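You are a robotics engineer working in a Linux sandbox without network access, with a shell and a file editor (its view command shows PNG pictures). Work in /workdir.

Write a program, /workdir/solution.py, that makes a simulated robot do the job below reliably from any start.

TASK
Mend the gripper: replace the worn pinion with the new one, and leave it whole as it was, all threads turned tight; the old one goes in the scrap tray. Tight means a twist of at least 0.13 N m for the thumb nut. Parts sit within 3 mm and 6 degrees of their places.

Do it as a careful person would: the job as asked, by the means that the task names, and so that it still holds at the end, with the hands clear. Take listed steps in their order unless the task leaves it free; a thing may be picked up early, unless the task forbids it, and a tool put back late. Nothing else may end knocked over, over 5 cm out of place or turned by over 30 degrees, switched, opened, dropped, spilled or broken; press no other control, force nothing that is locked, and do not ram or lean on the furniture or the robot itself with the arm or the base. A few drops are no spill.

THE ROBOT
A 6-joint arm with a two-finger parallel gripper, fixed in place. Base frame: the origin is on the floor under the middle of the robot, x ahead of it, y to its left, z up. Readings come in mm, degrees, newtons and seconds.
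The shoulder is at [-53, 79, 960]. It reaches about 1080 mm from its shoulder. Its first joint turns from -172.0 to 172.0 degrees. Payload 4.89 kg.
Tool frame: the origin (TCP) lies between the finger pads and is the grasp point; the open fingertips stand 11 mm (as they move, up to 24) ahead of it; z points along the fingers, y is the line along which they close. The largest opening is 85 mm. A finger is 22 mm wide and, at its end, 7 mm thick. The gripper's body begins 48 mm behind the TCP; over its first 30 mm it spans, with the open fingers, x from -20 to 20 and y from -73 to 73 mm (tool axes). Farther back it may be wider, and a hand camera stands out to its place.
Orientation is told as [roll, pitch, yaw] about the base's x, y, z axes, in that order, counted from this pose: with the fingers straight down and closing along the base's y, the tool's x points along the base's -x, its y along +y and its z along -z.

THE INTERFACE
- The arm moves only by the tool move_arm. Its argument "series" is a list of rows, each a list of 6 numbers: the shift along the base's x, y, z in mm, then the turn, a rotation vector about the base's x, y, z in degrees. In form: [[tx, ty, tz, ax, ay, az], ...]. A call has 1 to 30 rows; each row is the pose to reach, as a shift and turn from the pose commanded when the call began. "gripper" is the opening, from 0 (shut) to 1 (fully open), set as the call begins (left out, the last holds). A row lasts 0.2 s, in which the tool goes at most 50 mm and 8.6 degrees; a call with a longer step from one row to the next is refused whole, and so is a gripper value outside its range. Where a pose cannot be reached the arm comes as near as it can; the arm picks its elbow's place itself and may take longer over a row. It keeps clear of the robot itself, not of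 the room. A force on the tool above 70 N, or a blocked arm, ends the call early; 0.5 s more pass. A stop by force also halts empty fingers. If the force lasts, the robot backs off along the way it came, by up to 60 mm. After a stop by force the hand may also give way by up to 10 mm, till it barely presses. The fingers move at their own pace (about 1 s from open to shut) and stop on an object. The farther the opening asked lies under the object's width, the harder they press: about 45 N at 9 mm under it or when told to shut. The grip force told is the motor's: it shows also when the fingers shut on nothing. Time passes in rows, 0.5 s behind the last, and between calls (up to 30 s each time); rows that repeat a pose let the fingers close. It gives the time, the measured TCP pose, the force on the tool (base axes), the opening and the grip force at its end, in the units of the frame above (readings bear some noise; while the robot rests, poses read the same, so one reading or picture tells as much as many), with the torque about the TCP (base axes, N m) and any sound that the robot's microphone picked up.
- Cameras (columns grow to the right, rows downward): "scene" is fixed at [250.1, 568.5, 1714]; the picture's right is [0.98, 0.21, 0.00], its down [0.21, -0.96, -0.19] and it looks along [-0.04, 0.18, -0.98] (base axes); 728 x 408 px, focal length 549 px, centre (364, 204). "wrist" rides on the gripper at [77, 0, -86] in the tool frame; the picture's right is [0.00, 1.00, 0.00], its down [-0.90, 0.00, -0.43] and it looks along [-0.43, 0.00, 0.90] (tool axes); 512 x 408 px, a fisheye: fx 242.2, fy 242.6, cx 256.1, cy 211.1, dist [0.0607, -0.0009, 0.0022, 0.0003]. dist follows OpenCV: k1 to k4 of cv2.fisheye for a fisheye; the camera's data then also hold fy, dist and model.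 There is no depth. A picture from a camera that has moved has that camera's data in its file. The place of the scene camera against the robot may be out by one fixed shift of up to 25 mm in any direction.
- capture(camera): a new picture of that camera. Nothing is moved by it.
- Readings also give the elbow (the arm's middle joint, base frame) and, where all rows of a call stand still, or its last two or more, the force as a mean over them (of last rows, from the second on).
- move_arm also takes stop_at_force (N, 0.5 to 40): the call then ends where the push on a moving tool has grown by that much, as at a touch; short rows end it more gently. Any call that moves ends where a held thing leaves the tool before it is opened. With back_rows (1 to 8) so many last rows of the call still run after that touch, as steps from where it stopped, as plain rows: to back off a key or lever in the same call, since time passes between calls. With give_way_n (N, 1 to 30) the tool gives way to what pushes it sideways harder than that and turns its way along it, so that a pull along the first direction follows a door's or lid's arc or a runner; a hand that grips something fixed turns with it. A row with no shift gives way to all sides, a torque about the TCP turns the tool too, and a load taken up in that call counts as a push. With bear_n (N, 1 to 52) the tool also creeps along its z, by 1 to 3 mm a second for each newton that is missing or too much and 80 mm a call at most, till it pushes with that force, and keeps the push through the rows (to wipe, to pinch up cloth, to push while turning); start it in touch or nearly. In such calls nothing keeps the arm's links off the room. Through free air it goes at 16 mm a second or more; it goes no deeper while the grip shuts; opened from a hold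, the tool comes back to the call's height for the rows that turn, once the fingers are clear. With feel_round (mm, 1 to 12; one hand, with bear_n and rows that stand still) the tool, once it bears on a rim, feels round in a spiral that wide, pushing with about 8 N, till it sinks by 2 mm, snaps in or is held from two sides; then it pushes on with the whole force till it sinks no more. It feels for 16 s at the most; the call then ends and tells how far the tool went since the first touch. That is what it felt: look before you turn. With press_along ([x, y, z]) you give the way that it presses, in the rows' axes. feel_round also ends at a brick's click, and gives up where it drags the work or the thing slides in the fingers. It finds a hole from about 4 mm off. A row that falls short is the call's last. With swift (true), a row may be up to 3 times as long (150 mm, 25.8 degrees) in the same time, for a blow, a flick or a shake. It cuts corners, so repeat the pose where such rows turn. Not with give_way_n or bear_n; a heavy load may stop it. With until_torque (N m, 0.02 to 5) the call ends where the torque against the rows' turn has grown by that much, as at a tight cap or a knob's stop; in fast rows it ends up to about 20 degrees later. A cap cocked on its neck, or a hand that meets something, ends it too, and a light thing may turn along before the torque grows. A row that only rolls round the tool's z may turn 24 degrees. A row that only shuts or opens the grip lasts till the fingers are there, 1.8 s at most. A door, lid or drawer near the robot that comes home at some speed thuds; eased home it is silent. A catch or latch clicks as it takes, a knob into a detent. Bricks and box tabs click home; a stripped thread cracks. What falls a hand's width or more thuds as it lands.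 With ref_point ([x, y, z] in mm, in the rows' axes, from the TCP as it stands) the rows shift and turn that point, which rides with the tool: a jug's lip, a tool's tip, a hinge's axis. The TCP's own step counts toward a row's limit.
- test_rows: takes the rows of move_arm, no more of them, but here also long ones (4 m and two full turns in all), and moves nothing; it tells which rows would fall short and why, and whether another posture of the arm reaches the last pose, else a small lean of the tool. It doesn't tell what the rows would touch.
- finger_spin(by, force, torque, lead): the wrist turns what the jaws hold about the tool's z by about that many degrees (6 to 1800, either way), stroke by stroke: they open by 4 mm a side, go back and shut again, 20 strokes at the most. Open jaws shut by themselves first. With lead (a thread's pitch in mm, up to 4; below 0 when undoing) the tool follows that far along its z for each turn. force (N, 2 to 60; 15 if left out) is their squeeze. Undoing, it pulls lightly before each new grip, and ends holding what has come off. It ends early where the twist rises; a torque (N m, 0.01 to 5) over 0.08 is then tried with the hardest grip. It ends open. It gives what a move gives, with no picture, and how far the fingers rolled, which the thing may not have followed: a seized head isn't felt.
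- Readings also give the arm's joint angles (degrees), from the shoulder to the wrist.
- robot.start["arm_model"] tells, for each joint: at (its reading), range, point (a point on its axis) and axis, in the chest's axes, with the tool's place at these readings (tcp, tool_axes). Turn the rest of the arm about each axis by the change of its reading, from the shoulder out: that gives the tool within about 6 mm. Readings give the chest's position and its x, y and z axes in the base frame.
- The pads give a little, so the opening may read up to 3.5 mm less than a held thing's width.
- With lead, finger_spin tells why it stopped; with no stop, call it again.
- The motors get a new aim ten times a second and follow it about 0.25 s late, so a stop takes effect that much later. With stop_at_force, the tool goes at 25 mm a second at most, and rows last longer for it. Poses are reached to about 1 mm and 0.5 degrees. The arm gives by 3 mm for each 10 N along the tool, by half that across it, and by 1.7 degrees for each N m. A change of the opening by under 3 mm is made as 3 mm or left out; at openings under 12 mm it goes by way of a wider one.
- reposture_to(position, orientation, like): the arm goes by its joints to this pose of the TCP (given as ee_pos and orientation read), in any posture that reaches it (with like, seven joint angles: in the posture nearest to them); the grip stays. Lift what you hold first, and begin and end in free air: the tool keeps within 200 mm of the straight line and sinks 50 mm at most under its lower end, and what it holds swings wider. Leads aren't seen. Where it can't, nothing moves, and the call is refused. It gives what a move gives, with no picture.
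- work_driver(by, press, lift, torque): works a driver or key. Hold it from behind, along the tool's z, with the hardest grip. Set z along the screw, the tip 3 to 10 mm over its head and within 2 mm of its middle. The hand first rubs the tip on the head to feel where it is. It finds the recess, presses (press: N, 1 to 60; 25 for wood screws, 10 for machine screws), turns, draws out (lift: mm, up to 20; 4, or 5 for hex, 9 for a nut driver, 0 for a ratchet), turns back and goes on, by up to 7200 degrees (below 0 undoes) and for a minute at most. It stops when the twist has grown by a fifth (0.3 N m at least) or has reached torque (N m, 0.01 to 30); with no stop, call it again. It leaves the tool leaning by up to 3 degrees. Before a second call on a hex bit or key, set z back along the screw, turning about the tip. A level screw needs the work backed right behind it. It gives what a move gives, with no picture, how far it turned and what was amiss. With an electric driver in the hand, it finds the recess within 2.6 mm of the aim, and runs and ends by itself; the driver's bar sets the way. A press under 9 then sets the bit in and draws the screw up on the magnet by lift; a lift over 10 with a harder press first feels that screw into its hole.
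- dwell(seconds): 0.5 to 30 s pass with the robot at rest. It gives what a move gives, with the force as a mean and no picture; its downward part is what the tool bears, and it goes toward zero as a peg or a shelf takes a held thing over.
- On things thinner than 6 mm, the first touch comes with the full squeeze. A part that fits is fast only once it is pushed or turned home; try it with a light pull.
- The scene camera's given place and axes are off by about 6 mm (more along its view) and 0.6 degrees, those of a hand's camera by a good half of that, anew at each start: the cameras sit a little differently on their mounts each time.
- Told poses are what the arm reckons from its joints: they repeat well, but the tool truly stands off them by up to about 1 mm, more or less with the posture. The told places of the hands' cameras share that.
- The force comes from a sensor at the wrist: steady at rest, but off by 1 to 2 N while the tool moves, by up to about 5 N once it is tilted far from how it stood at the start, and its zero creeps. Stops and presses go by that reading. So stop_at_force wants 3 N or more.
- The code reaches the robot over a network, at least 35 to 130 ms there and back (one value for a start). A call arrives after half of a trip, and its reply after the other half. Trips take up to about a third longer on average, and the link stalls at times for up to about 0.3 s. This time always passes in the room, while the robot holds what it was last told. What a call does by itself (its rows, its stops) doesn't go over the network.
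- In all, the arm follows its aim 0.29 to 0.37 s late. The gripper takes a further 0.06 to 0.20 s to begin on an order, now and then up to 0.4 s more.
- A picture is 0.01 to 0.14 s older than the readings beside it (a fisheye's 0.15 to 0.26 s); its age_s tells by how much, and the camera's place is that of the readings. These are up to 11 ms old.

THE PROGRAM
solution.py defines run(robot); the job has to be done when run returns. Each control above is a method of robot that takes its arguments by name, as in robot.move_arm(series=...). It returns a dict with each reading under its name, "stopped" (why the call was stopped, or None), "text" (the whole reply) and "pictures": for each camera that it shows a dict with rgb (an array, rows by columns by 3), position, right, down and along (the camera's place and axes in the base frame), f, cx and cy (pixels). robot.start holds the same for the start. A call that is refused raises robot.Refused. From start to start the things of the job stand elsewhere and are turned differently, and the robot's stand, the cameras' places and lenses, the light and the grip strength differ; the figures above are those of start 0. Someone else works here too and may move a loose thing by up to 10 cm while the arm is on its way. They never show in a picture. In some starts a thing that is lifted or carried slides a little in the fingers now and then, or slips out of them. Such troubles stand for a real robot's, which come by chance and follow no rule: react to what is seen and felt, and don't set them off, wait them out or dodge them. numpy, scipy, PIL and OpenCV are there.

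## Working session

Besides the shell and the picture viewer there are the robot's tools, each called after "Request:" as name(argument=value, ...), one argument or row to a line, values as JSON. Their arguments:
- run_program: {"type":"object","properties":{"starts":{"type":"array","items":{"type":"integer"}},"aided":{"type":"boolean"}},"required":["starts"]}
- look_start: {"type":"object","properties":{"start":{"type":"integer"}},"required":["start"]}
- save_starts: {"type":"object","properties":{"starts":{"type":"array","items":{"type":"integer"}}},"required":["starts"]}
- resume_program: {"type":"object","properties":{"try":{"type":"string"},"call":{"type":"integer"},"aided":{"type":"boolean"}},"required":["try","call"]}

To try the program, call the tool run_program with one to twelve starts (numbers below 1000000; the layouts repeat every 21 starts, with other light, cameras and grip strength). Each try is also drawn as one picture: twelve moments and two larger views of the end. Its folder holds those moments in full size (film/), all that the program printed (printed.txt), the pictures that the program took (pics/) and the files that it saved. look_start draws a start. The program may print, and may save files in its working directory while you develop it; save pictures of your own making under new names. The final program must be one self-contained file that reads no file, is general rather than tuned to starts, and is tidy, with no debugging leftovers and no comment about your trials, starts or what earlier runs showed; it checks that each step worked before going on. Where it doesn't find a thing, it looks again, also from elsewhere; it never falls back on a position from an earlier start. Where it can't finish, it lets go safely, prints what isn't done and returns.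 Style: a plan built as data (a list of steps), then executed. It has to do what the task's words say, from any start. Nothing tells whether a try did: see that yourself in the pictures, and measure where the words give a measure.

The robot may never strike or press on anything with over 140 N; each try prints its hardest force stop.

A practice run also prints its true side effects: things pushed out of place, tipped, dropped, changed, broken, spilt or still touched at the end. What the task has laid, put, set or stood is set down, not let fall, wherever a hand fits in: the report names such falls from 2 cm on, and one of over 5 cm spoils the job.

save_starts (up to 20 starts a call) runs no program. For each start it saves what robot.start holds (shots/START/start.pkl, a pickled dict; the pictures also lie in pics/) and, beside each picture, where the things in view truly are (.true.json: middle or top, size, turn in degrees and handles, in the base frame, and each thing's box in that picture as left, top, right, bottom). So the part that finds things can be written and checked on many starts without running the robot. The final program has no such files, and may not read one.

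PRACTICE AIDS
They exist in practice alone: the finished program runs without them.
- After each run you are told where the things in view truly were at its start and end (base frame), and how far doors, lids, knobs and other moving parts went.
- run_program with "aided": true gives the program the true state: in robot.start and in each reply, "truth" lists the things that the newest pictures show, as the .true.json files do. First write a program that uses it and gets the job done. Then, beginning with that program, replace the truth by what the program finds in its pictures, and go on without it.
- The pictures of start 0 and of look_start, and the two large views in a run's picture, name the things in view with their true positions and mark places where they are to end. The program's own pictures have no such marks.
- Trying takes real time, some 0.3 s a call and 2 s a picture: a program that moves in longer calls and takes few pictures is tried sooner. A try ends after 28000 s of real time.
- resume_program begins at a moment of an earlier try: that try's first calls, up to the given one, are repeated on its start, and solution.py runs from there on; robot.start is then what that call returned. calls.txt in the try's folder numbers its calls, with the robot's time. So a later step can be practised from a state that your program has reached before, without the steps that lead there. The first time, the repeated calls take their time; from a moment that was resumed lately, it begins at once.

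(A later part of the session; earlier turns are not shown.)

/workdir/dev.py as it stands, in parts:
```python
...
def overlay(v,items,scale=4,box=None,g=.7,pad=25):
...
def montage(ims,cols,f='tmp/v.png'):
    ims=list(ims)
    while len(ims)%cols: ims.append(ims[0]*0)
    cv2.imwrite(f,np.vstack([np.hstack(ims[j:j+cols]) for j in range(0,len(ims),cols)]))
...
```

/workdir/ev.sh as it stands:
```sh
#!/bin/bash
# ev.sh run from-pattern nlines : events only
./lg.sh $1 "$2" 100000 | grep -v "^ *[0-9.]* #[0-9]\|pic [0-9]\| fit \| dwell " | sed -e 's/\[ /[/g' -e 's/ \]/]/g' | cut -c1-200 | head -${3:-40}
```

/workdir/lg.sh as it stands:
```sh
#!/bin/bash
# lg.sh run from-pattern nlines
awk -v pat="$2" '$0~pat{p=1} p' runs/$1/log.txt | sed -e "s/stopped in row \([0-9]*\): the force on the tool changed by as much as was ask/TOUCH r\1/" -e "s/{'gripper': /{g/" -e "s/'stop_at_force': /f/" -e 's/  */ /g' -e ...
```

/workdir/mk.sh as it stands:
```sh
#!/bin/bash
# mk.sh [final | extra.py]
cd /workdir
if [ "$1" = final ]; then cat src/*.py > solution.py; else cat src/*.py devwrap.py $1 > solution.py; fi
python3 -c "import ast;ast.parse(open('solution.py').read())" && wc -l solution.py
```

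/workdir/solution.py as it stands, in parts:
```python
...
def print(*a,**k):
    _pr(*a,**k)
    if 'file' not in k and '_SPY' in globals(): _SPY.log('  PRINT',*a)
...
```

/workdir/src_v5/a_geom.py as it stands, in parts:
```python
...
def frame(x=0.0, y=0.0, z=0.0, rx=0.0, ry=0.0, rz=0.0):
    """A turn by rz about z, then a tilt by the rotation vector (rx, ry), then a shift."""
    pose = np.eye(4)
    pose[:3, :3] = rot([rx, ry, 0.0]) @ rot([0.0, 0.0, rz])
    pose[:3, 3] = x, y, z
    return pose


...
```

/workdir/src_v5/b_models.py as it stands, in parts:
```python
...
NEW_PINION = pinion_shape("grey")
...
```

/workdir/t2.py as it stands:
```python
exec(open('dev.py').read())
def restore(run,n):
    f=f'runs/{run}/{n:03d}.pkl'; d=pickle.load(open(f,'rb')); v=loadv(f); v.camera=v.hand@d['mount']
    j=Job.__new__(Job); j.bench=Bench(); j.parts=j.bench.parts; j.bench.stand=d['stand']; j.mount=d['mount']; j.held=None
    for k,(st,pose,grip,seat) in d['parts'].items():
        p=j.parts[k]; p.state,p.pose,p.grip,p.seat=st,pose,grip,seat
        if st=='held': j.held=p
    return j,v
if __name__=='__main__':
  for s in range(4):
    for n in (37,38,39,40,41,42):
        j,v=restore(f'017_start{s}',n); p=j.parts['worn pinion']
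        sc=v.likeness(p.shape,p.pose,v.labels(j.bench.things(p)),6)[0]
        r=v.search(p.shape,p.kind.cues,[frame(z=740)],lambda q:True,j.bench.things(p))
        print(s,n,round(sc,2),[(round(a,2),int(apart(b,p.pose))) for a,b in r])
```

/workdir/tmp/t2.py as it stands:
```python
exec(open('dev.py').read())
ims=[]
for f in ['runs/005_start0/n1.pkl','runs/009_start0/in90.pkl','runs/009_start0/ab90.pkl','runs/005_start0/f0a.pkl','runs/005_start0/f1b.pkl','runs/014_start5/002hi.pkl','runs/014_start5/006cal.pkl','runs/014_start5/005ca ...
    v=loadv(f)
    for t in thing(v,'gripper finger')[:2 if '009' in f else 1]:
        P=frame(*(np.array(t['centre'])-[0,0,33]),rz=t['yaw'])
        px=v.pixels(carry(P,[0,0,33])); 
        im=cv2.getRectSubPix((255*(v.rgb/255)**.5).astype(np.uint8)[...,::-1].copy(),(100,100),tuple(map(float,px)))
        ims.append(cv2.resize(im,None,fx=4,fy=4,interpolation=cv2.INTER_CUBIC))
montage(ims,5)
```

View /workdir/tmp/v.png

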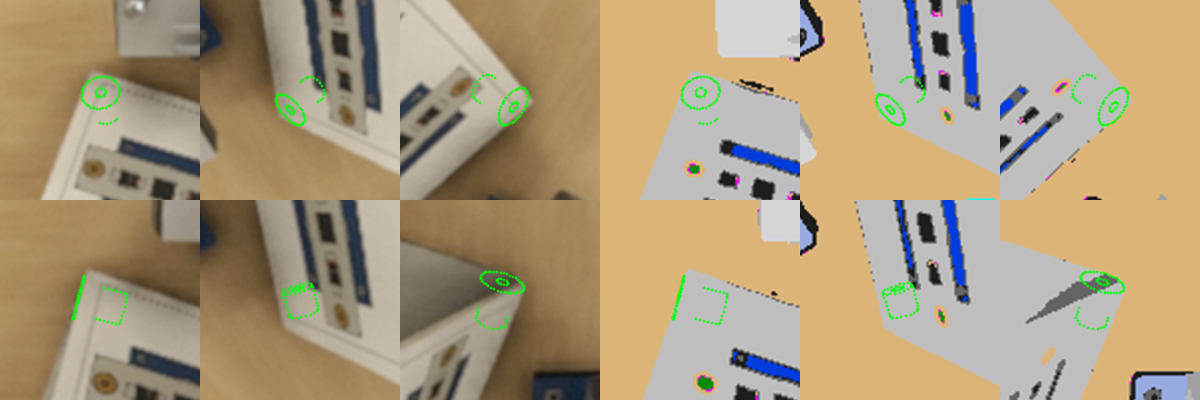

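```bash
cd /workdir && cat > t24.py <<'EOF'
exec(open('t2.py').read().split("if __name__")[0])
ims=[]
for n in sys.argv[2:]:
    j,v=restore(sys.argv[1],int(n))
    ims.append(overlay(v,[(NEW_PINION,j.bench.stand@frame(0,0,0))],3,(200,150),g=1))
montage(ims,2)
EOF
python3 t24.py 034_start135 58 59 60 61
```

```text
(no output)
```

View /workdir/tmp/v.png

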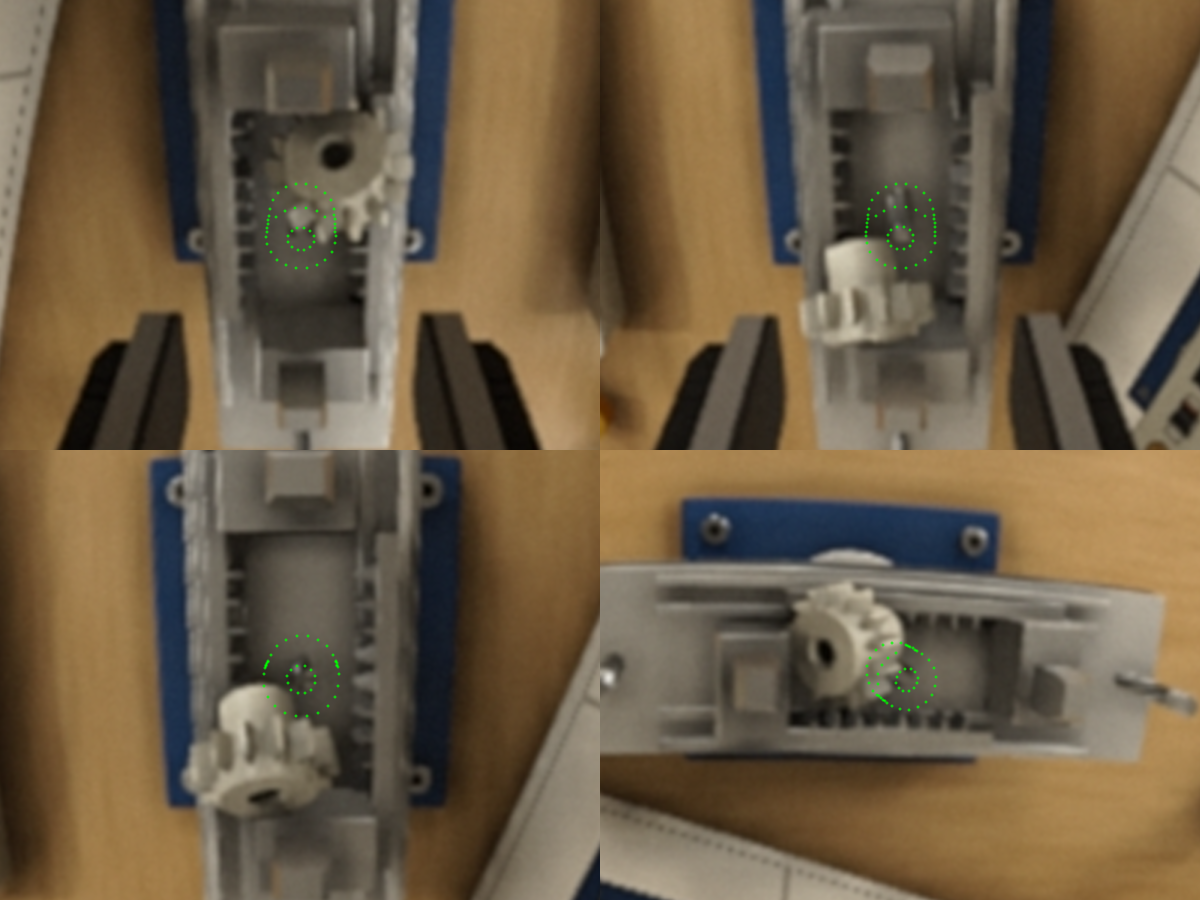

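```bash
cd /workdir && grep -H "examine True" runs/034*/log.txt | sed -e 's/runs.//' -e 's/.log.txt//' -e 's/\[[^]]*\] err/err/' | cut -c1-170 | head -70; grep -c "stay put" runs/034*/log.txt
```

```text
034_start127: 133.1   > examine True right finger loose err [-0.25  0.21 -0.43] dyaw 1.0 true [124. 778. 773.] y180.0 t0 est t0
034_start127: 396.8   > examine True right nut loose err [0.03 0.21 0.54] dyaw 0.1 true [389. 775. 750.] y80.0 t90 est t90
034_start127: 439.6   > examine True right nut loose err [0.2  0.11 0.54] dyaw 0.3 true [350. 770. 750.] y90.0 t90 est t90
034_start127: 485.1   > examine True right nut loose err [-0.22 -0.17  0.12] dyaw 0.4 true [349. 680. 747.] y68.0 t0 est t0
034_start127: 589.8   > examine True worn pinion loose err [ 0.46 -0.46  0.16] dyaw -10.9 true [217. 782. 754.] y-109.0 t90 est t90
034_start127: 643.5   > examine True worn pinion loose err [-0.33 -0.34  0.16] dyaw -10.9 true [461. 760. 758.] y-169.0 t90 est t90
034_start127:1124.8   > examine True right finger loose err [-0.03  0.3  -0.22] dyaw 179.9 true [ 35. 702. 748.] y-114.0 t107 est t107
034_start127:1186.4   > examine True right finger loose err [-0.25 -0.31 -0.22] dyaw 179.6 true [ 86. 652. 748.] y-6.0 t107 est t107
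034_start127:1239.2   > examine True right finger loose err [ 0.26  0.13 -0.72] dyaw 0.3 true [ 84. 674. 751.] y-71.0 t86 est t87
034_start128: 132.7   > examine True right finger loose err [ 0.64 -0.59 -1.19] dyaw 0.9 true [284. 784. 876.] y-178.0 t0 est t0
034_start128: 184.7   > examine True right finger loose err [ 0.54  0.04 -0.23] dyaw 1.5 true [130. 820. 773.] y-180.0 t0 est t0
034_start128: 610.9   > examine True cover loose err [ 0.07 -0.68  0.12] dyaw -0.4 true [304. 614. 760.] y-14.0 t0 est t0
034_start128: 744.0   > examine True left nut loose err [ 0.69 -0.38  0.74] dyaw 0.2 true [170. 768. 750.] y-179.0 t90 est t90
034_start128: 787.4   > examine True left nut loose err [ 0.78 -0.06  0.74] dyaw 0.4 true [ 86. 642. 750.] y94.0 t90 est t90
034_start128: 838.1   > examine True left nut loose err [ 0.5  -0.52  0.32] dyaw 0.4 true [ 52. 640. 747.] y115.0 t0 est t0
034_start128:1014.6   > examine True right nut loose err [ 0.52 -0.65  0.32] dyaw -0.3 true [490. 790. 747.] y50.0 t0 est t0
034_start128:1233.2   > examine True right finger loose err [ 0.13 -0.3  -0.67] dyaw -0.0 true [285. 866. 751.] y-148.0 t93 est t92
034_start128:1281.6   > examine True right finger loose err [ 9.9  -3.08 15.13] dyaw 6.7 true [306. 934. 751.] y-44.0 t93 est t65
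034_start128:1343.3   > examine True right finger loose err [ 2.5  -2.37  3.27] dyaw 1.9 true [315. 934. 751.] y-42.0 t93 est t92
034_start128:1406.3   > examine True right finger loose err [ 0.51 -0.12 -0.67] dyaw -0.1 true [518. 868. 751.] y-5.0 t93 est t92
034_start135: 102.4   > examine True left finger loose err [-0.09  0.52 -0.13] dyaw -1.0 true [ 61. 784. 773.] y0.0 t0 est t0
034_start135: 401.8   > examine True right nut loose err [0.36 0.08 0.84] dyaw 0.4 true [436. 591. 750.] y128.0 t90 est t90
034_start135: 444.7   > examine True right nut loose err [-0.11  0.19  0.84] dyaw 0.4 true [400. 620. 750.] y128.0 t90 est t90
034_start135: 497.4   > examine True right nut loose err [-0.29 -0.13  0.42] dyaw 0.4 true [399. 576. 747.] y-165.0 t0 est t0
034_start147:  99.9   > examine True left finger loose err [-0.15 -0.32 -0.42] dyaw -0.4 true [ 45. 737. 751.] y179.0 t86 est t87
034_start147: 504.9   > examine True worn pinion loose err [-1.03 -0.72  0.63] dyaw 1.9 true [250. 769. 866.] y0.0 t1 est t0
034_start147: 643.0   > examine True cover loose err [ 0.29 -0.4   0.87] dyaw -5.2 true [211. 593. 760.] y-26.0 t180 est t180
034_start147: 755.3   > examine True cover loose err [-0.36 -0.21  1.27] dyaw 58.3 true [212. 591. 760.] y-32.0 t180 est t180
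034_start148: 461.7   > examine True worn pinion loose err [-1.61  0.24 -1.97] dyaw 9.5 true [333. 830. 752.] y106.0 t114 est t115
034_start148: 506.2   > examine True worn pinion loose err [-0.34 -0.53  0.96] dyaw -4.6 true [462. 759. 756.] y76.0 t114 est t125
034_start148: 792.3   > examine True right nut loose err [-0.59  0.05  0.32] dyaw 0.0 true [340. 787. 747.] y80.0 t0 est t0
034_start148:1049.0   > examine True right finger loose err [-0.37 -0.02 -0.02] dyaw -179.6 true [ 28. 674. 748.] y96.0 t107 est t107
034_start148:1111.2   > examine True right finger loose err [-0.39 -0.03 -0.02] dyaw -179.9 true [ 11. 710. 748.] y-174.0 t107 est t107
034_start149: 128.7   > examine True right finger loose err [-0.35  0.2   0.13] dyaw 0.8 true [349. 770. 878.] y-178.0 t0 est t0
034_start149: 421.2   > examine True right nut loose err [0.42 0.51 1.42] dyaw 0.1 true [490. 790. 747.] y69.0 t0 est t0
034_start150: 364.8   > examine True right nut loose err [ 0.02 -0.5  -0.14] dyaw 0.3 true [288. 820. 854.] y55.0 t0 est t0
034_start150: 936.7   > examine True left finger loose err [ 0.04  0.12 -0.23] dyaw -0.7 true [ 51. 899. 773.] y-4.0 t0 est t0
034_start151: 152.8   > examine True right finger loose err [-0.59 -1.68  1.32] dyaw 16.0 true [780. 539. 751.] y133.0 t86 est t87
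034_start152: 127.5   > examine True left finger loose err [ 1.46 -0.44 -0.38] dyaw -0.3 true [171. 820. 878.] y0.0 t0 est t0
034_start152: 535.6   > examine True cover loose err [ 1.36 -0.31  0.36] dyaw 0.0 true [210. 820. 835.] y0.0 t0 est t0
034_start152: 785.0   > examine True cover loose err [0.92 0.42 1.52] dyaw 2.6 true [138. 716. 760.] y11.0 t180 est t175
034_start152:1069.0   > examine True cover loose err [ 1.34 -0.05  1.69] dyaw 1.1 true [ 88. 706. 760.] y-11.0 t180 est t175
034_start153: 129.4   > examine True right finger loose err [-0.34  0.66  0.23] dyaw -0.1 true [549. 792. 751.] y39.0 t93 est t92
034_start153: 180.3   > examine True right finger loose err [-0.31  0.22  0.23] dyaw -0.4 true [501. 785. 751.] y173.0 t93 est t92
034_start154: 102.9   > examine True left finger loose err [-0.72 -0.12  0.47] dyaw -0.2 true [ 19. 812. 773.] y0.0 t0 est t0
034_start154: 166.2   > examine True right finger loose err [0.01 4.54 0.18] dyaw -0.5 true [200. 866. 751.] y-93.0 t86 est t87
034_start154: 213.9   > examine True right finger loose err [0.02 4.36 0.18] dyaw -0.3 true [200. 866. 751.] y-93.0 t86 est t87
034_start154: 275.5   > examine True right finger loose err [0.02 4.21 0.18] dyaw -0.2 true [200. 866. 751.] y-93.0 t86 est t87
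034_start154: 335.6   > examine True right finger loose err [0.01 4.34 0.18] dyaw -0.2 true [200. 866. 751.] y-93.0 t86 est t87
034_start154: 397.8   > examine True right finger loose err [-0.02  4.2   0.18] dyaw -0.2 true [200. 866. 751.] y-93.0 t86 est t87
034_start154: 456.5   > examine True right finger loose err [0.27 4.57 0.18] dyaw -0.1 true [200. 866. 751.] y-93.0 t86 est t87
034_start154: 507.6   > examine True right finger loose err [0.49 4.21 4.5 ] dyaw 1.6 true [200. 866. 751.] y-93.0 t86 est t77
034_start154: 566.1   > examine True right finger loose err [-0.84 -0.27  0.18] dyaw 0.2 true [-90. 834. 751.] y-62.0 t86 est t87
034_start154: 625.2   > examine True right finger loose err [-0.29 -0.11  0.47] dyaw -0.4 true [-135.  749.  773.] y-152.0 t0 est t0
034_start154: 972.4   > examine True worn pinion loose err [-1.49 -0.22 -0.82] dyaw 8.2 true [178. 774. 832.] y-26.0 t79 est t125
034_start154:1120.3   > examine True worn pinion loose err [3.25 3.12 1.12] dyaw -8.3 true [177. 777. 832.] y-10.0 t76 est t90
034_start154:1179.2   > examine True worn pinion loose err [1.65 3.34 1.55] dyaw -6.2 true [178. 777. 832.] y-11.0 t77 est t90
034_start154:1242.4   > examine True worn pinion loose err [1.84 4.03 1.74] dyaw -4.6 true [179. 777. 832.] y-7.0 t77 est t90
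034_start154:1301.1   > examine True worn pinion loose err [ 4.64 -2.17  0.38] dyaw -12.8 true [178. 777. 832.] y-2.0 t73 est t90
034_start154:1365.9   > examine True worn pinion loose err [2.43 2.44 5.39] dyaw 12.8 true [178. 777. 832.] y-2.0 t73 est t90
034_start154:1427.6   > examine True worn pinion loose err [-0.44  0.37 -0.94] dyaw -12.7 true [294. 692. 760.] y107.0 t90 est t90
034_start154:1573.7   > examine True left nut loose err [-0.29  0.07  1.02] dyaw 0.0 true [-19. 714. 747.] y109.0 t0 est t0
034_start154:1907.1   > examine True left finger loose err [-0.43 -0.    0.68] dyaw -179.9 true [ 84. 889. 748.] y35.0 t107 est t107
034_start154:1958.2   > examine True left finger loose err [-0.37 -0.07  0.68] dyaw -179.9 true [-43. 802. 748.] y58.0 t107 est t107
034_start154:2014.6   > examine True left finger loose err [-0.28 -0.06  0.68] dyaw 179.9 true [-40. 775. 748.] y58.0 t107 est t107
034_start154:2073.9   > examine True left finger loose err [-0.37  0.52  0.47] dyaw -0.8 true [-98. 653. 773.] y-32.0 t0 est t0
034_start155: 482.5   > examine True new pinion loose err [0.22 0.11 0.52] dyaw 0.4 true [145. 921. 751.] y92.0 t0 est t0
034_start155: 953.1   > examine True right finger loose err [-0.39  0.19 -0.32] dyaw -0.4 true [-30. 838. 751.] y-178.0 t86 est t87
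runs/034_start127/log.txt:0
runs/034_start128/log.txt:0
runs/034_start135/log.txt:0
runs/034_start147/log.txt:0
runs/034_start148/log.txt:0
runs/034_start149/log.txt:0
runs/034_start150/log.txt:0
runs/034_start151/log.txt:0
runs/034_start152/log.txt:0
runs/034_start153/log.txt:0
runs/034_start154/log.txt:0
runs/034_start155/log.txt:0
```

```bash
cd /workdir && ./ev.sh 034_start154 "INJECTED DROP right finger" 60 | cut -c1-190
```

```text
 134.9 ## INJECTED DROP right finger [236.0 786.0 914.6] [76. 16. 99.]
 137.7 PRINT remove right finger: it slipped out of the jaws; trying again
 166.2 merit 1.47 tilt 87
 166.2 > examine True right finger loose [202.03 903.49 750.46 86.84 -5.34 -93.52] err [0.01 4.54 0.18] dyaw -0.5 true [200. 866. 751.] y-93.0 t86 est t87
 166.2 > find right finger loose [202.03 903.49 750.46 86.84 -5.34 -93.52] err [0.01 4.54 0.18] dyaw -0.5 true [200. 866. 751.] y-93.0 t86 est t87
 178.9 > still_there True right finger loose [202.03 903.49 750.46 86.84 -5.34 -93.52] err [0.01 4.54 0.18] dyaw -0.5 true [200. 866. 751.] y-93.0 t86 est t87
 180.3 hold lean 26 cost 24 w 21 at [40. 100. -64.]
 183.0 !! seize right finger Setback('the hand met something on its way in')
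 183.0 PRINT remove right finger: the hand met something on its way in; trying again
 213.9 merit 1.41 tilt 87
 213.9 > examine True right finger loose [201.92 903.31 750.46 86.86 -5.01 -93.3] err [0.02 4.36 0.18] dyaw -0.3 true [200. 866. 751.] y-93.0 t86 est t87
 213.9 > find right finger loose [201.92 903.31 750.46 86.86 -5.01 -93.3] err [0.02 4.36 0.18] dyaw -0.3 true [200. 866. 751.] y-93.0 t86 est t87
 238.2 > still_there True right finger loose [201.92 903.31 750.46 86.86 -5.01 -93.3] err [0.02 4.36 0.18] dyaw -0.3 true [200. 866. 751.] y-93.0 t86 est t87
 240.3 hold lean 26 cost 24 w 21 at [40. 100. -64.]
 244.9 !! seize right finger Setback('the hand met something on its way in')
 244.9 PRINT remove right finger: the hand met something on its way in; trying again
 275.5 merit 1.44 tilt 87
 275.5 > examine True right finger loose [201.85 903.17 750.46 86.87 -4.8 -93.17] err [0.02 4.21 0.18] dyaw -0.2 true [200. 866. 751.] y-93.0 t86 est t87
 275.5 > find right finger loose [201.85 903.17 750.46 86.87 -4.8 -93.17] err [0.02 4.21 0.18] dyaw -0.2 true [200. 866. 751.] y-93.0 t86 est t87
 299.9 > still_there True right finger loose [201.85 903.17 750.46 86.87 -4.8 -93.17] err [0.02 4.21 0.18] dyaw -0.2 true [200. 866. 751.] y-93.0 t86 est t87
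 302.5 hold lean 26 cost 24 w 21 at [40. 100. -64.]
 305.1 !! seize right finger Setback('the hand met something on its way in')
 305.1 PRINT remove right finger: the hand met something on its way in; trying again
 335.6 merit 1.45 tilt 87
 335.6 > examine True right finger loose [201.86 903.29 750.46 86.86 -4.88 -93.22] err [0.01 4.34 0.18] dyaw -0.2 true [200. 866. 751.] y-93.0 t86 est t87
 335.6 > find right finger loose [201.86 903.29 750.46 86.86 -4.88 -93.22] err [0.01 4.34 0.18] dyaw -0.2 true [200. 866. 751.] y-93.0 t86 est t87
 360.2 > still_there True right finger loose [201.86 903.29 750.46 86.86 -4.88 -93.22] err [0.01 4.34 0.18] dyaw -0.2 true [200. 866. 751.] y-93.0 t86 est t87
 363.1 hold lean 26 cost 24 w 21 at [40. 100. -64.]
 366.8 !! seize right finger Setback('the hand met something on its way in')
 366.8 PRINT remove right finger: the hand met something on its way in; trying again
 397.8 merit 1.42 tilt 87
 397.8 > examine True right finger loose [201.83 903.16 750.46 86.86 -4.88 -93.22] err [-0.02 4.2 0.18] dyaw -0.2 true [200. 866. 751.] y-93.0 t86 est t87
 397.8 > find right finger loose [201.83 903.16 750.46 86.86 -4.88 -93.22] err [-0.02 4.2 0.18] dyaw -0.2 true [200. 866. 751.] y-93.0 t86 est t87
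 422.1 > still_there True right finger loose [201.83 903.16 750.46 86.86 -4.88 -93.22] err [-0.02 4.2 0.18] dyaw -0.2 true [200. 866. 751.] y-93.0 t86 est t87
 425.0 hold lean 26 cost 24 w 21 at [40. 100. -64.]
 427.7 !! seize right finger Setback('the hand met something on its way in')
 427.7 PRINT remove right finger: the hand met something on its way in; trying again
 456.5 merit 1.48 tilt 87
 456.5 > examine True right finger loose [202.07 903.53 750.46 86.87 -4.74 -93.13] err [0.27 4.57 0.18] dyaw -0.1 true [200. 866. 751.] y-93.0 t86 est t87
 456.5 > find right finger loose [202.07 903.53 750.46 86.87 -4.74 -93.13] err [0.27 4.57 0.18] dyaw -0.1 true [200. 866. 751.] y-93.0 t86 est t87
 471.5 > still_there True right finger loose [202.07 903.53 750.46 86.87 -4.74 -93.13] err [0.27 4.57 0.18] dyaw -0.1 true [200. 866. 751.] y-93.0 t86 est t87
 474.5 hold lean 26 cost 24 w 21 at [41. 100. -64.]
 477.2 !! seize right finger Setback('the hand met something on its way in')
 477.2 PRINT remove right finger: the hand met something on its way in; trying again
 507.6 merit 1.50 tilt 77
 507.6 > examine True right finger loose [202.32 902.57 749.2 77.13 -4.45 -91.4] err [0.49 4.21 4.5] dyaw 1.6 true [200. 866. 751.] y-93.0 t86 est t77
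 507.6 > find right finger loose [202.32 902.57 749.2 77.13 -4.45 -91.4] err [0.49 4.21 4.5] dyaw 1.6 true [200. 866. 751.] y-93.0 t86 est t77
 529.8 > still_there True right finger loose [202.32 902.57 749.2 77.13 -4.45 -91.4] err [0.49 4.21 4.5] dyaw 1.6 true [200. 866. 751.] y-93.0 t86 est t77
 532.0 hold lean 15 cost 134 w 31 rough at [41. 100. -60.]
 538.5 > seize right finger held [47.04 -28.16 -8.93 -48.32 -76.19 141.14] err [9.37 2.34 4.4] dyaw -34.4 true [191. 868. 769.] y-57.0 t86 est t77
 550.6 > let_go right finger loose [-78.36 867.85 749.45 77.52 -4.4 -91.49] err [9.83 1.45 4.53] dyaw -29.5 true [-90. 834. 751.] y-62.0 t86 est t78
 566.1 merit 1.64 tilt 87
 566.1 > examine True right finger loose [-106.43 862.82 750.46 76.68 41.1 -61.81] err [-0.84 -0.27 0.18] dyaw 0.2 true [-90. 834. 751.] y-62.0 t86 est t87
 584.5 > still_there True right finger loose [-106.43 862.82 750.46 76.68 41.1 -61.81] err [-0.84 -0.27 0.18] dyaw 0.2 true [-90. 834. 751.] y-62.0 t86 est t87
 585.9 hold lean -14 cost 24 w 21 at [-251. 63. -64.]
 593.9 > seize right finger held [14.45 0.09 -24.24 -0. -72.64 180.] err [-0.96 0.62 0.02] dyaw 0.3 true [-91. 834. 769.] y-62.0 t86 est t87
 601.2 > inspect right finger held [14.51 0.26 -24.51 -0. -72.76 180.] err [-0.95 0.67 -0.52] dyaw 0.1 true [-140. 745. 809.] y-152.0 t9 est t10
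 607.6 > let_go right finger loose [-134.72 748.91 742.01 4.61 -9.17 -151.74] err [-5.84 -3.2 1.3] dyaw 0.3 true [-135. 749. 773.] y-152.0 t0 est t10
 625.2 merit 1.66 tilt 0
 625.2 > examine True right finger loose [-134.4 749.35 740.47 0. 0. -152.41] err [-0.29 -0.11 0.47] dyaw -0.4 true [-135. 749. 773.] y-152.0 t0 est t0
```

```bash
cd /workdir && grep -n "hold lean 26 cost 24" -A7 runs/034_start154/log.txt | cut -c1-250 | sed -n 1,28p
```

```text
100: 180.3     hold lean 26 cost 24 w 21   at [ 40. 100. -64.]
101- 181.5       #91 n2 {'gripper': 34} [200.3, 881.0, 798.5] [0.0, 25.7, -93.4] F [0.2, 0.6, 0.2] Mz 0.04 w 34.3 
102- 183.0       #92 n8 {'stop_at_force': 7} [200.3, 880.7, 790.1] [0.0, 25.3, -93.4] F [0.5, 1.1, 2.0] Mz 0.04 w 34.3 stopped in row 5: the force on the tool changed by as much as was aske
103- 183.0   !! seize right finger Setback('the hand met something on its way in')
104- 183.0   PRINT remove right finger: the hand met something on its way in; trying again
105- 184.4       #93 n1 {'gripper': 44} [200.1, 880.6, 790.7] [0.1, 25.7, -93.4] F [0.6, 1.5, 1.0] Mz 0.05 w 44.5 
106- 186.2       #94 n5 {} [200.3, 881.1, 859.8] [0.2, 26.0, -93.4] F [0.7, 0.5, -0.2] Mz 0.06 w 44.5 
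107- 187.6       #95 n2 {} [200.0, 880.6, 910.9] [0.2, 26.0, -93.4] F [0.2, 0.6, -0.6] Mz 0.02 w 44.5 
--
127: 240.3     hold lean 26 cost 24 w 21   at [ 40. 100. -64.]
128- 241.4       #116 n2 {'gripper': 34} [200.7, 881.2, 797.9] [0.0, 26.4, -93.2] F [-0.2, 0.9, -0.3] Mz 0.01 w 33.9 
129- 242.4       #117 n1 {} [200.7, 881.2, 797.9] [0.0, 26.4, -93.2] F [0.1, 0.6, -0.1] Mz 0.03 w 33.9 
130- 243.4       #118 n1 {} [200.6, 880.7, 798.2] [-0.1, 25.9, -93.2] F [0.8, 0.8, -0.2] Mz 0.07 w 33.9 
131- 244.9       #119 n8 {'stop_at_force': 7} [200.5, 880.6, 790.5] [0.0, 25.5, -93.2] F [-0.2, 0.5, 1.0] Mz -0.01 w 33.9 stopped in row 5: the force on the tool changed by as much as was aske
132- 244.9   !! seize right finger Setback('the hand met something on its way in')
133- 244.9   PRINT remove right finger: the hand met something on its way in; trying again
134- 246.3       #120 n1 {'gripper': 44} [200.6, 880.7, 790.7] [0.0, 25.6, -93.2] F [0.44, 0.63, -0.2] Mz 0.06 w 44.1 
--
156: 302.5     hold lean 26 cost 24 w 21   at [ 40. 100. -64.]
157- 303.7       #143 n2 {'gripper': 34} [200.7, 880.7, 798.2] [-0.1, 26.3, -93.1] F [0.4, 0.9, -0.3] Mz 0.05 w 34.3 
158- 305.1       #144 n8 {'stop_at_force': 7} [200.8, 880.5, 791.1] [0.0, 26.0, -93.1] F [-0.2, 0.8, 0.5] Mz 0.02 w 34.3 stopped in row 4: the force on the tool changed by as much as was aske
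159- 305.1   !! seize right finger Setback('the hand met something on its way in')
160- 305.1   PRINT remove right finger: the hand met something on its way in; trying again
161- 306.6       #145 n1 {'gripper': 44} [200.9, 880.3, 791.5] [0.0, 26.2, -93.5] F [-0.07, 1.21, 1.1] Mz 0.01 w 44.5 
162- 308.4       #146 n5 {} [200.7, 880.3, 861.0] [0.0, 26.3, -93.6] F [-0.1, 1.3, -0.3] Mz 0.0 w 44.5 
163- 309.8       #147 n2 {} [200.6, 880.6, 910.5] [0.0, 26.3, -93.6] F [0.3, 0.9, -0.2] Mz 0.02 w 44.5 
--
183: 363.1     hold lean 26 cost 24 w 21   at [ 40. 100. -64.]
```

```bash
cd /workdir && rm -rf src_v6 && cp -r src src_v6 && ./mk.sh final && cp solution.py final_v2.py && awk 'length>100' solution.py | wc -l; grep -n -i "open(\|pickle\|truth\|debug\|todo\|start [0-9]\|trial\|print(" solution.py; python3 - <<'EOF'
import ast,re
src=open('/workdir/solution.py').read(); t=ast.parse(src)
names=set()
for n in ast.walk(t):
    if isinstance(n,(ast.FunctionDef,ast.ClassDef)): names.add(n.name)
    if isinstance(n,ast.Assign):
        for x in n.targets:
            for y in ast.walk(x):
                if isinstance(y,ast.Name): names.add(y.id)
                if isinstance(y,ast.Attribute): names.add(y.attr)
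    if isinstance(n,(ast.Import,ast.ImportFrom)):
        for a in n.names: names.add(a.asname or a.name)
print('used once:',[n for n in names if len(re.findall(r'\b'+re.escape(n)+r'\b',src))<2])
EOF
sed -n 1,170p solution.py
```

```text
1978 solution.py
0
957:            wood |= self.footprint(shape.corners, pose, 20) & ~foreign
967:    def footprint(self, corners, pose, margin=0):
988:                    patch = self.footprint(solid.corners, pose)
1018:                heights[self.footprint(other.shape.corners, other.kept)] = KNOB_TOP
1664:            bench.bare &= ~bench.footprint(part.shape.corners, place, 10)
1935:                print(f"{action} {name or ''}: {setback}; trying again")
1947:                print(f"withdrawing: {trouble}")
1976:            print(f"Stopped: {trouble}. Not done:", "; ".join(" ".join(s) for s in PLAN[number:]))
1978:    print("The gripper is mended, and the worn pinion lies in the scrap tray.")
used once: []
"""Mend the gripper on the bench: strip it, swap the worn pinion for the new one, rebuild it.

Lengths are in mm, angles in degrees and forces in N. A pose is a 4 x 4 matrix.
"""
from copy import copy
from functools import lru_cache
from itertools import product
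from operator import itemgetter
from typing import NamedTuple

import cv2
import numpy as np
from scipy import ndimage
from scipy.spatial import ConvexHull
from scipy.spatial.transform import Rotation

first = itemgetter(0)


# ---------------------------------------------------------------- poses

def rot(vector):
    return Rotation.from_rotvec(vector, degrees=True).as_matrix()


def rotvec(matrix):
    return Rotation.from_matrix(matrix[:3, :3]).as_rotvec(degrees=True)


def frame(x=0.0, y=0.0, z=0.0, rx=0.0, ry=0.0, rz=0.0):
    """A turn by rz about z, then a tilt by the rotation vector (rx, ry), then a shift."""
    pose = np.eye(4)
    pose[:3, :3] = rot([rx, ry, 0.0]) @ rot([0.0, 0.0, rz])
    pose[:3, 3] = x, y, z
    return pose


def unframe(pose):
    """The six numbers from which frame() makes this pose."""
    axis = np.cross([0.0, 0.0, 1.0], pose[:3, 2])
    length = np.linalg.norm(axis)
    axis = axis / length if length > 1e-9 else np.array([1.0, 0.0, 0.0])
    tilt = axis * np.degrees(np.arctan2(length, pose[2, 2]))
    flat = rot(-tilt) @ pose[:3, :3]
    return np.array([*pose[:3, 3], *tilt[:2], np.degrees(np.arctan2(flat[1, 0], flat[0, 0]))])


def inv(pose):
    return np.linalg.inv(pose)


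def carry(pose, points):
    return np.asarray(points, float) @ pose[:3, :3].T + pose[:3, 3]


def sine(angle):
    return np.sin(np.radians(angle))


def wrap(angle, period=360.0):
    return (angle + period / 2) % period - period / 2


def tilt_of(pose):
    return np.degrees(np.arccos(np.clip(pose[2, 2], -1.0, 1.0)))


def apart(a, b):
    """Horizontal distance between two poses."""
    return np.linalg.norm(a[:2, 3] - b[:2, 3])


def lattice(*axes):
    return np.stack(np.meshgrid(*axes, indexing="ij"), -1)


# ---------------------------------------------------------------- shapes

def disc(radius, count=20):
    angles = np.arange(count) * 2 * np.pi / count
    return radius / np.cos(np.pi / count) ** 0.5 * np.c_[np.cos(angles), np.sin(angles)]


def slab(length, width, radius=0.0, x=0.0):
    """A rectangle about (x, 0), with rounded corners if a radius is given."""
    steps = np.linspace(0, np.pi / 2, 4) if radius else np.zeros(1)
    signs = ((1, 1), (-1, 1), (-1, -1), (1, -1))
    return np.array([(x + sx * (length / 2 - radius) + radius * np.cos(a + k * np.pi / 2),
                      sy * (width / 2 - radius) + radius * np.sin(a + k * np.pi / 2))
                     for k, (sx, sy) in enumerate(signs) for a in steps])


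def level(outline, z):
    return np.c_[outline, np.full(len(outline), z)]


def prism(outline, low, high):
    return np.vstack([level(outline, low), level(outline, high)])


class Solid:
    """The convex hull of some corners; weight tells how much its edges count in a fit."""

    def __init__(self, corners, colour="dark", weight=1.0):
        self.corners, self.colour, self.weight = np.asarray(corners, float), colour, weight
        self.middle = self.corners.mean(0)
        hull = ConvexHull(self.corners)
        normals = hull.equations[:, :3]
        edges = []
        for face, (triangle, neighbours) in enumerate(zip(hull.simplices, hull.neighbors)):
            for k, other in enumerate(neighbours):
                start, end = self.corners[np.delete(triangle, k)]
                length = np.linalg.norm(end - start)
                if other > face and length > 0.5 and normals[face] @ normals[other] < 0.99999:
                    count = max(1, round(length / 2))
                    edges += [(start + (end - start) * (n + 0.5) / count, (end - start) / length,
                               normals[face], normals[other], self.middle) for n in range(count)]
        self.edges = np.array(edges)
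        planes = np.unique(hull.equations.round(5), axis=0)
        self.normals, self.offsets = planes[:, :3], -planes[:, 3]

    def span(self, points, ways, margin=0.0):
        """Where the lines points + t * ways enter and leave the solid, grown by a margin."""
        gaps = self.offsets + margin - points @ self.normals.T
        rates = ways @ self.normals.T
        rates = np.where(np.abs(rates) < 1e-9, 1e-9, rates)
        steps = gaps / rates
        return (np.where(rates < 0, steps, -np.inf).max(-1),
                np.where(rates > 0, steps, np.inf).min(-1))

    def hides(self, points, eye, margin):
        enter, leave = self.span(points, eye - points, margin)
        return np.maximum(enter, 0.0) < np.minimum(leave, 1.0)


class Shape:
    """Solids that make up one thing; those that sit on others are listed after them."""

    def __init__(self, *solids):
        self.solids = solids
        self.corners = np.vstack([s.corners for s in solids])
        self.middle = (self.corners.min(0) + self.corners.max(0)) / 2
        owners = [s for s in solids if s.weight for _ in s.edges]
        self.edges = np.vstack([s.edges for s in solids if s.weight])
        self.weights = np.array([s.weight for s in owners])
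        self.dark = np.array([s.colour == "dark" for s in owners])

    def at(self, pose, weight=1.0):
        return [Solid(carry(pose, s.corners), s.colour, s.weight * weight) for s in self.solids]

    def rest(self, pose):
        """The pose, shifted to touch the plane z = 0 with the shape's middle over the origin."""
        return frame(*-carry(pose, self.middle)[:2], -carry(pose, self.corners)[:, 2].min()) @ pose

    def hides(self, points, eye, margin):
        return np.any([s.hides(points, eye, margin) for s in self.solids], axis=0)

    def outline(self, eye):
        """Indices of the edge samples that show as edges from this eye."""
        points = self.edges[:, 0]
        sight = eye - points
        sight /= np.linalg.norm(sight, axis=1, keepdims=True)
        one, other = np.einsum("ij,ikj->ki", sight, self.edges[:, 2:4])
        sharp = np.einsum("ij,ij->i", self.edges[:, 2], self.edges[:, 3]) < 0.6
        rim = one * other < 0
        shown = np.flatnonzero(rim | sharp & (np.minimum(one, other) > 0.2) & ~self.dark)
        return shown[~self.hides(points[shown] + 0.5 * sight[shown], eye, -0.01)]


# ---------------------------------------------------------------- the parts
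```

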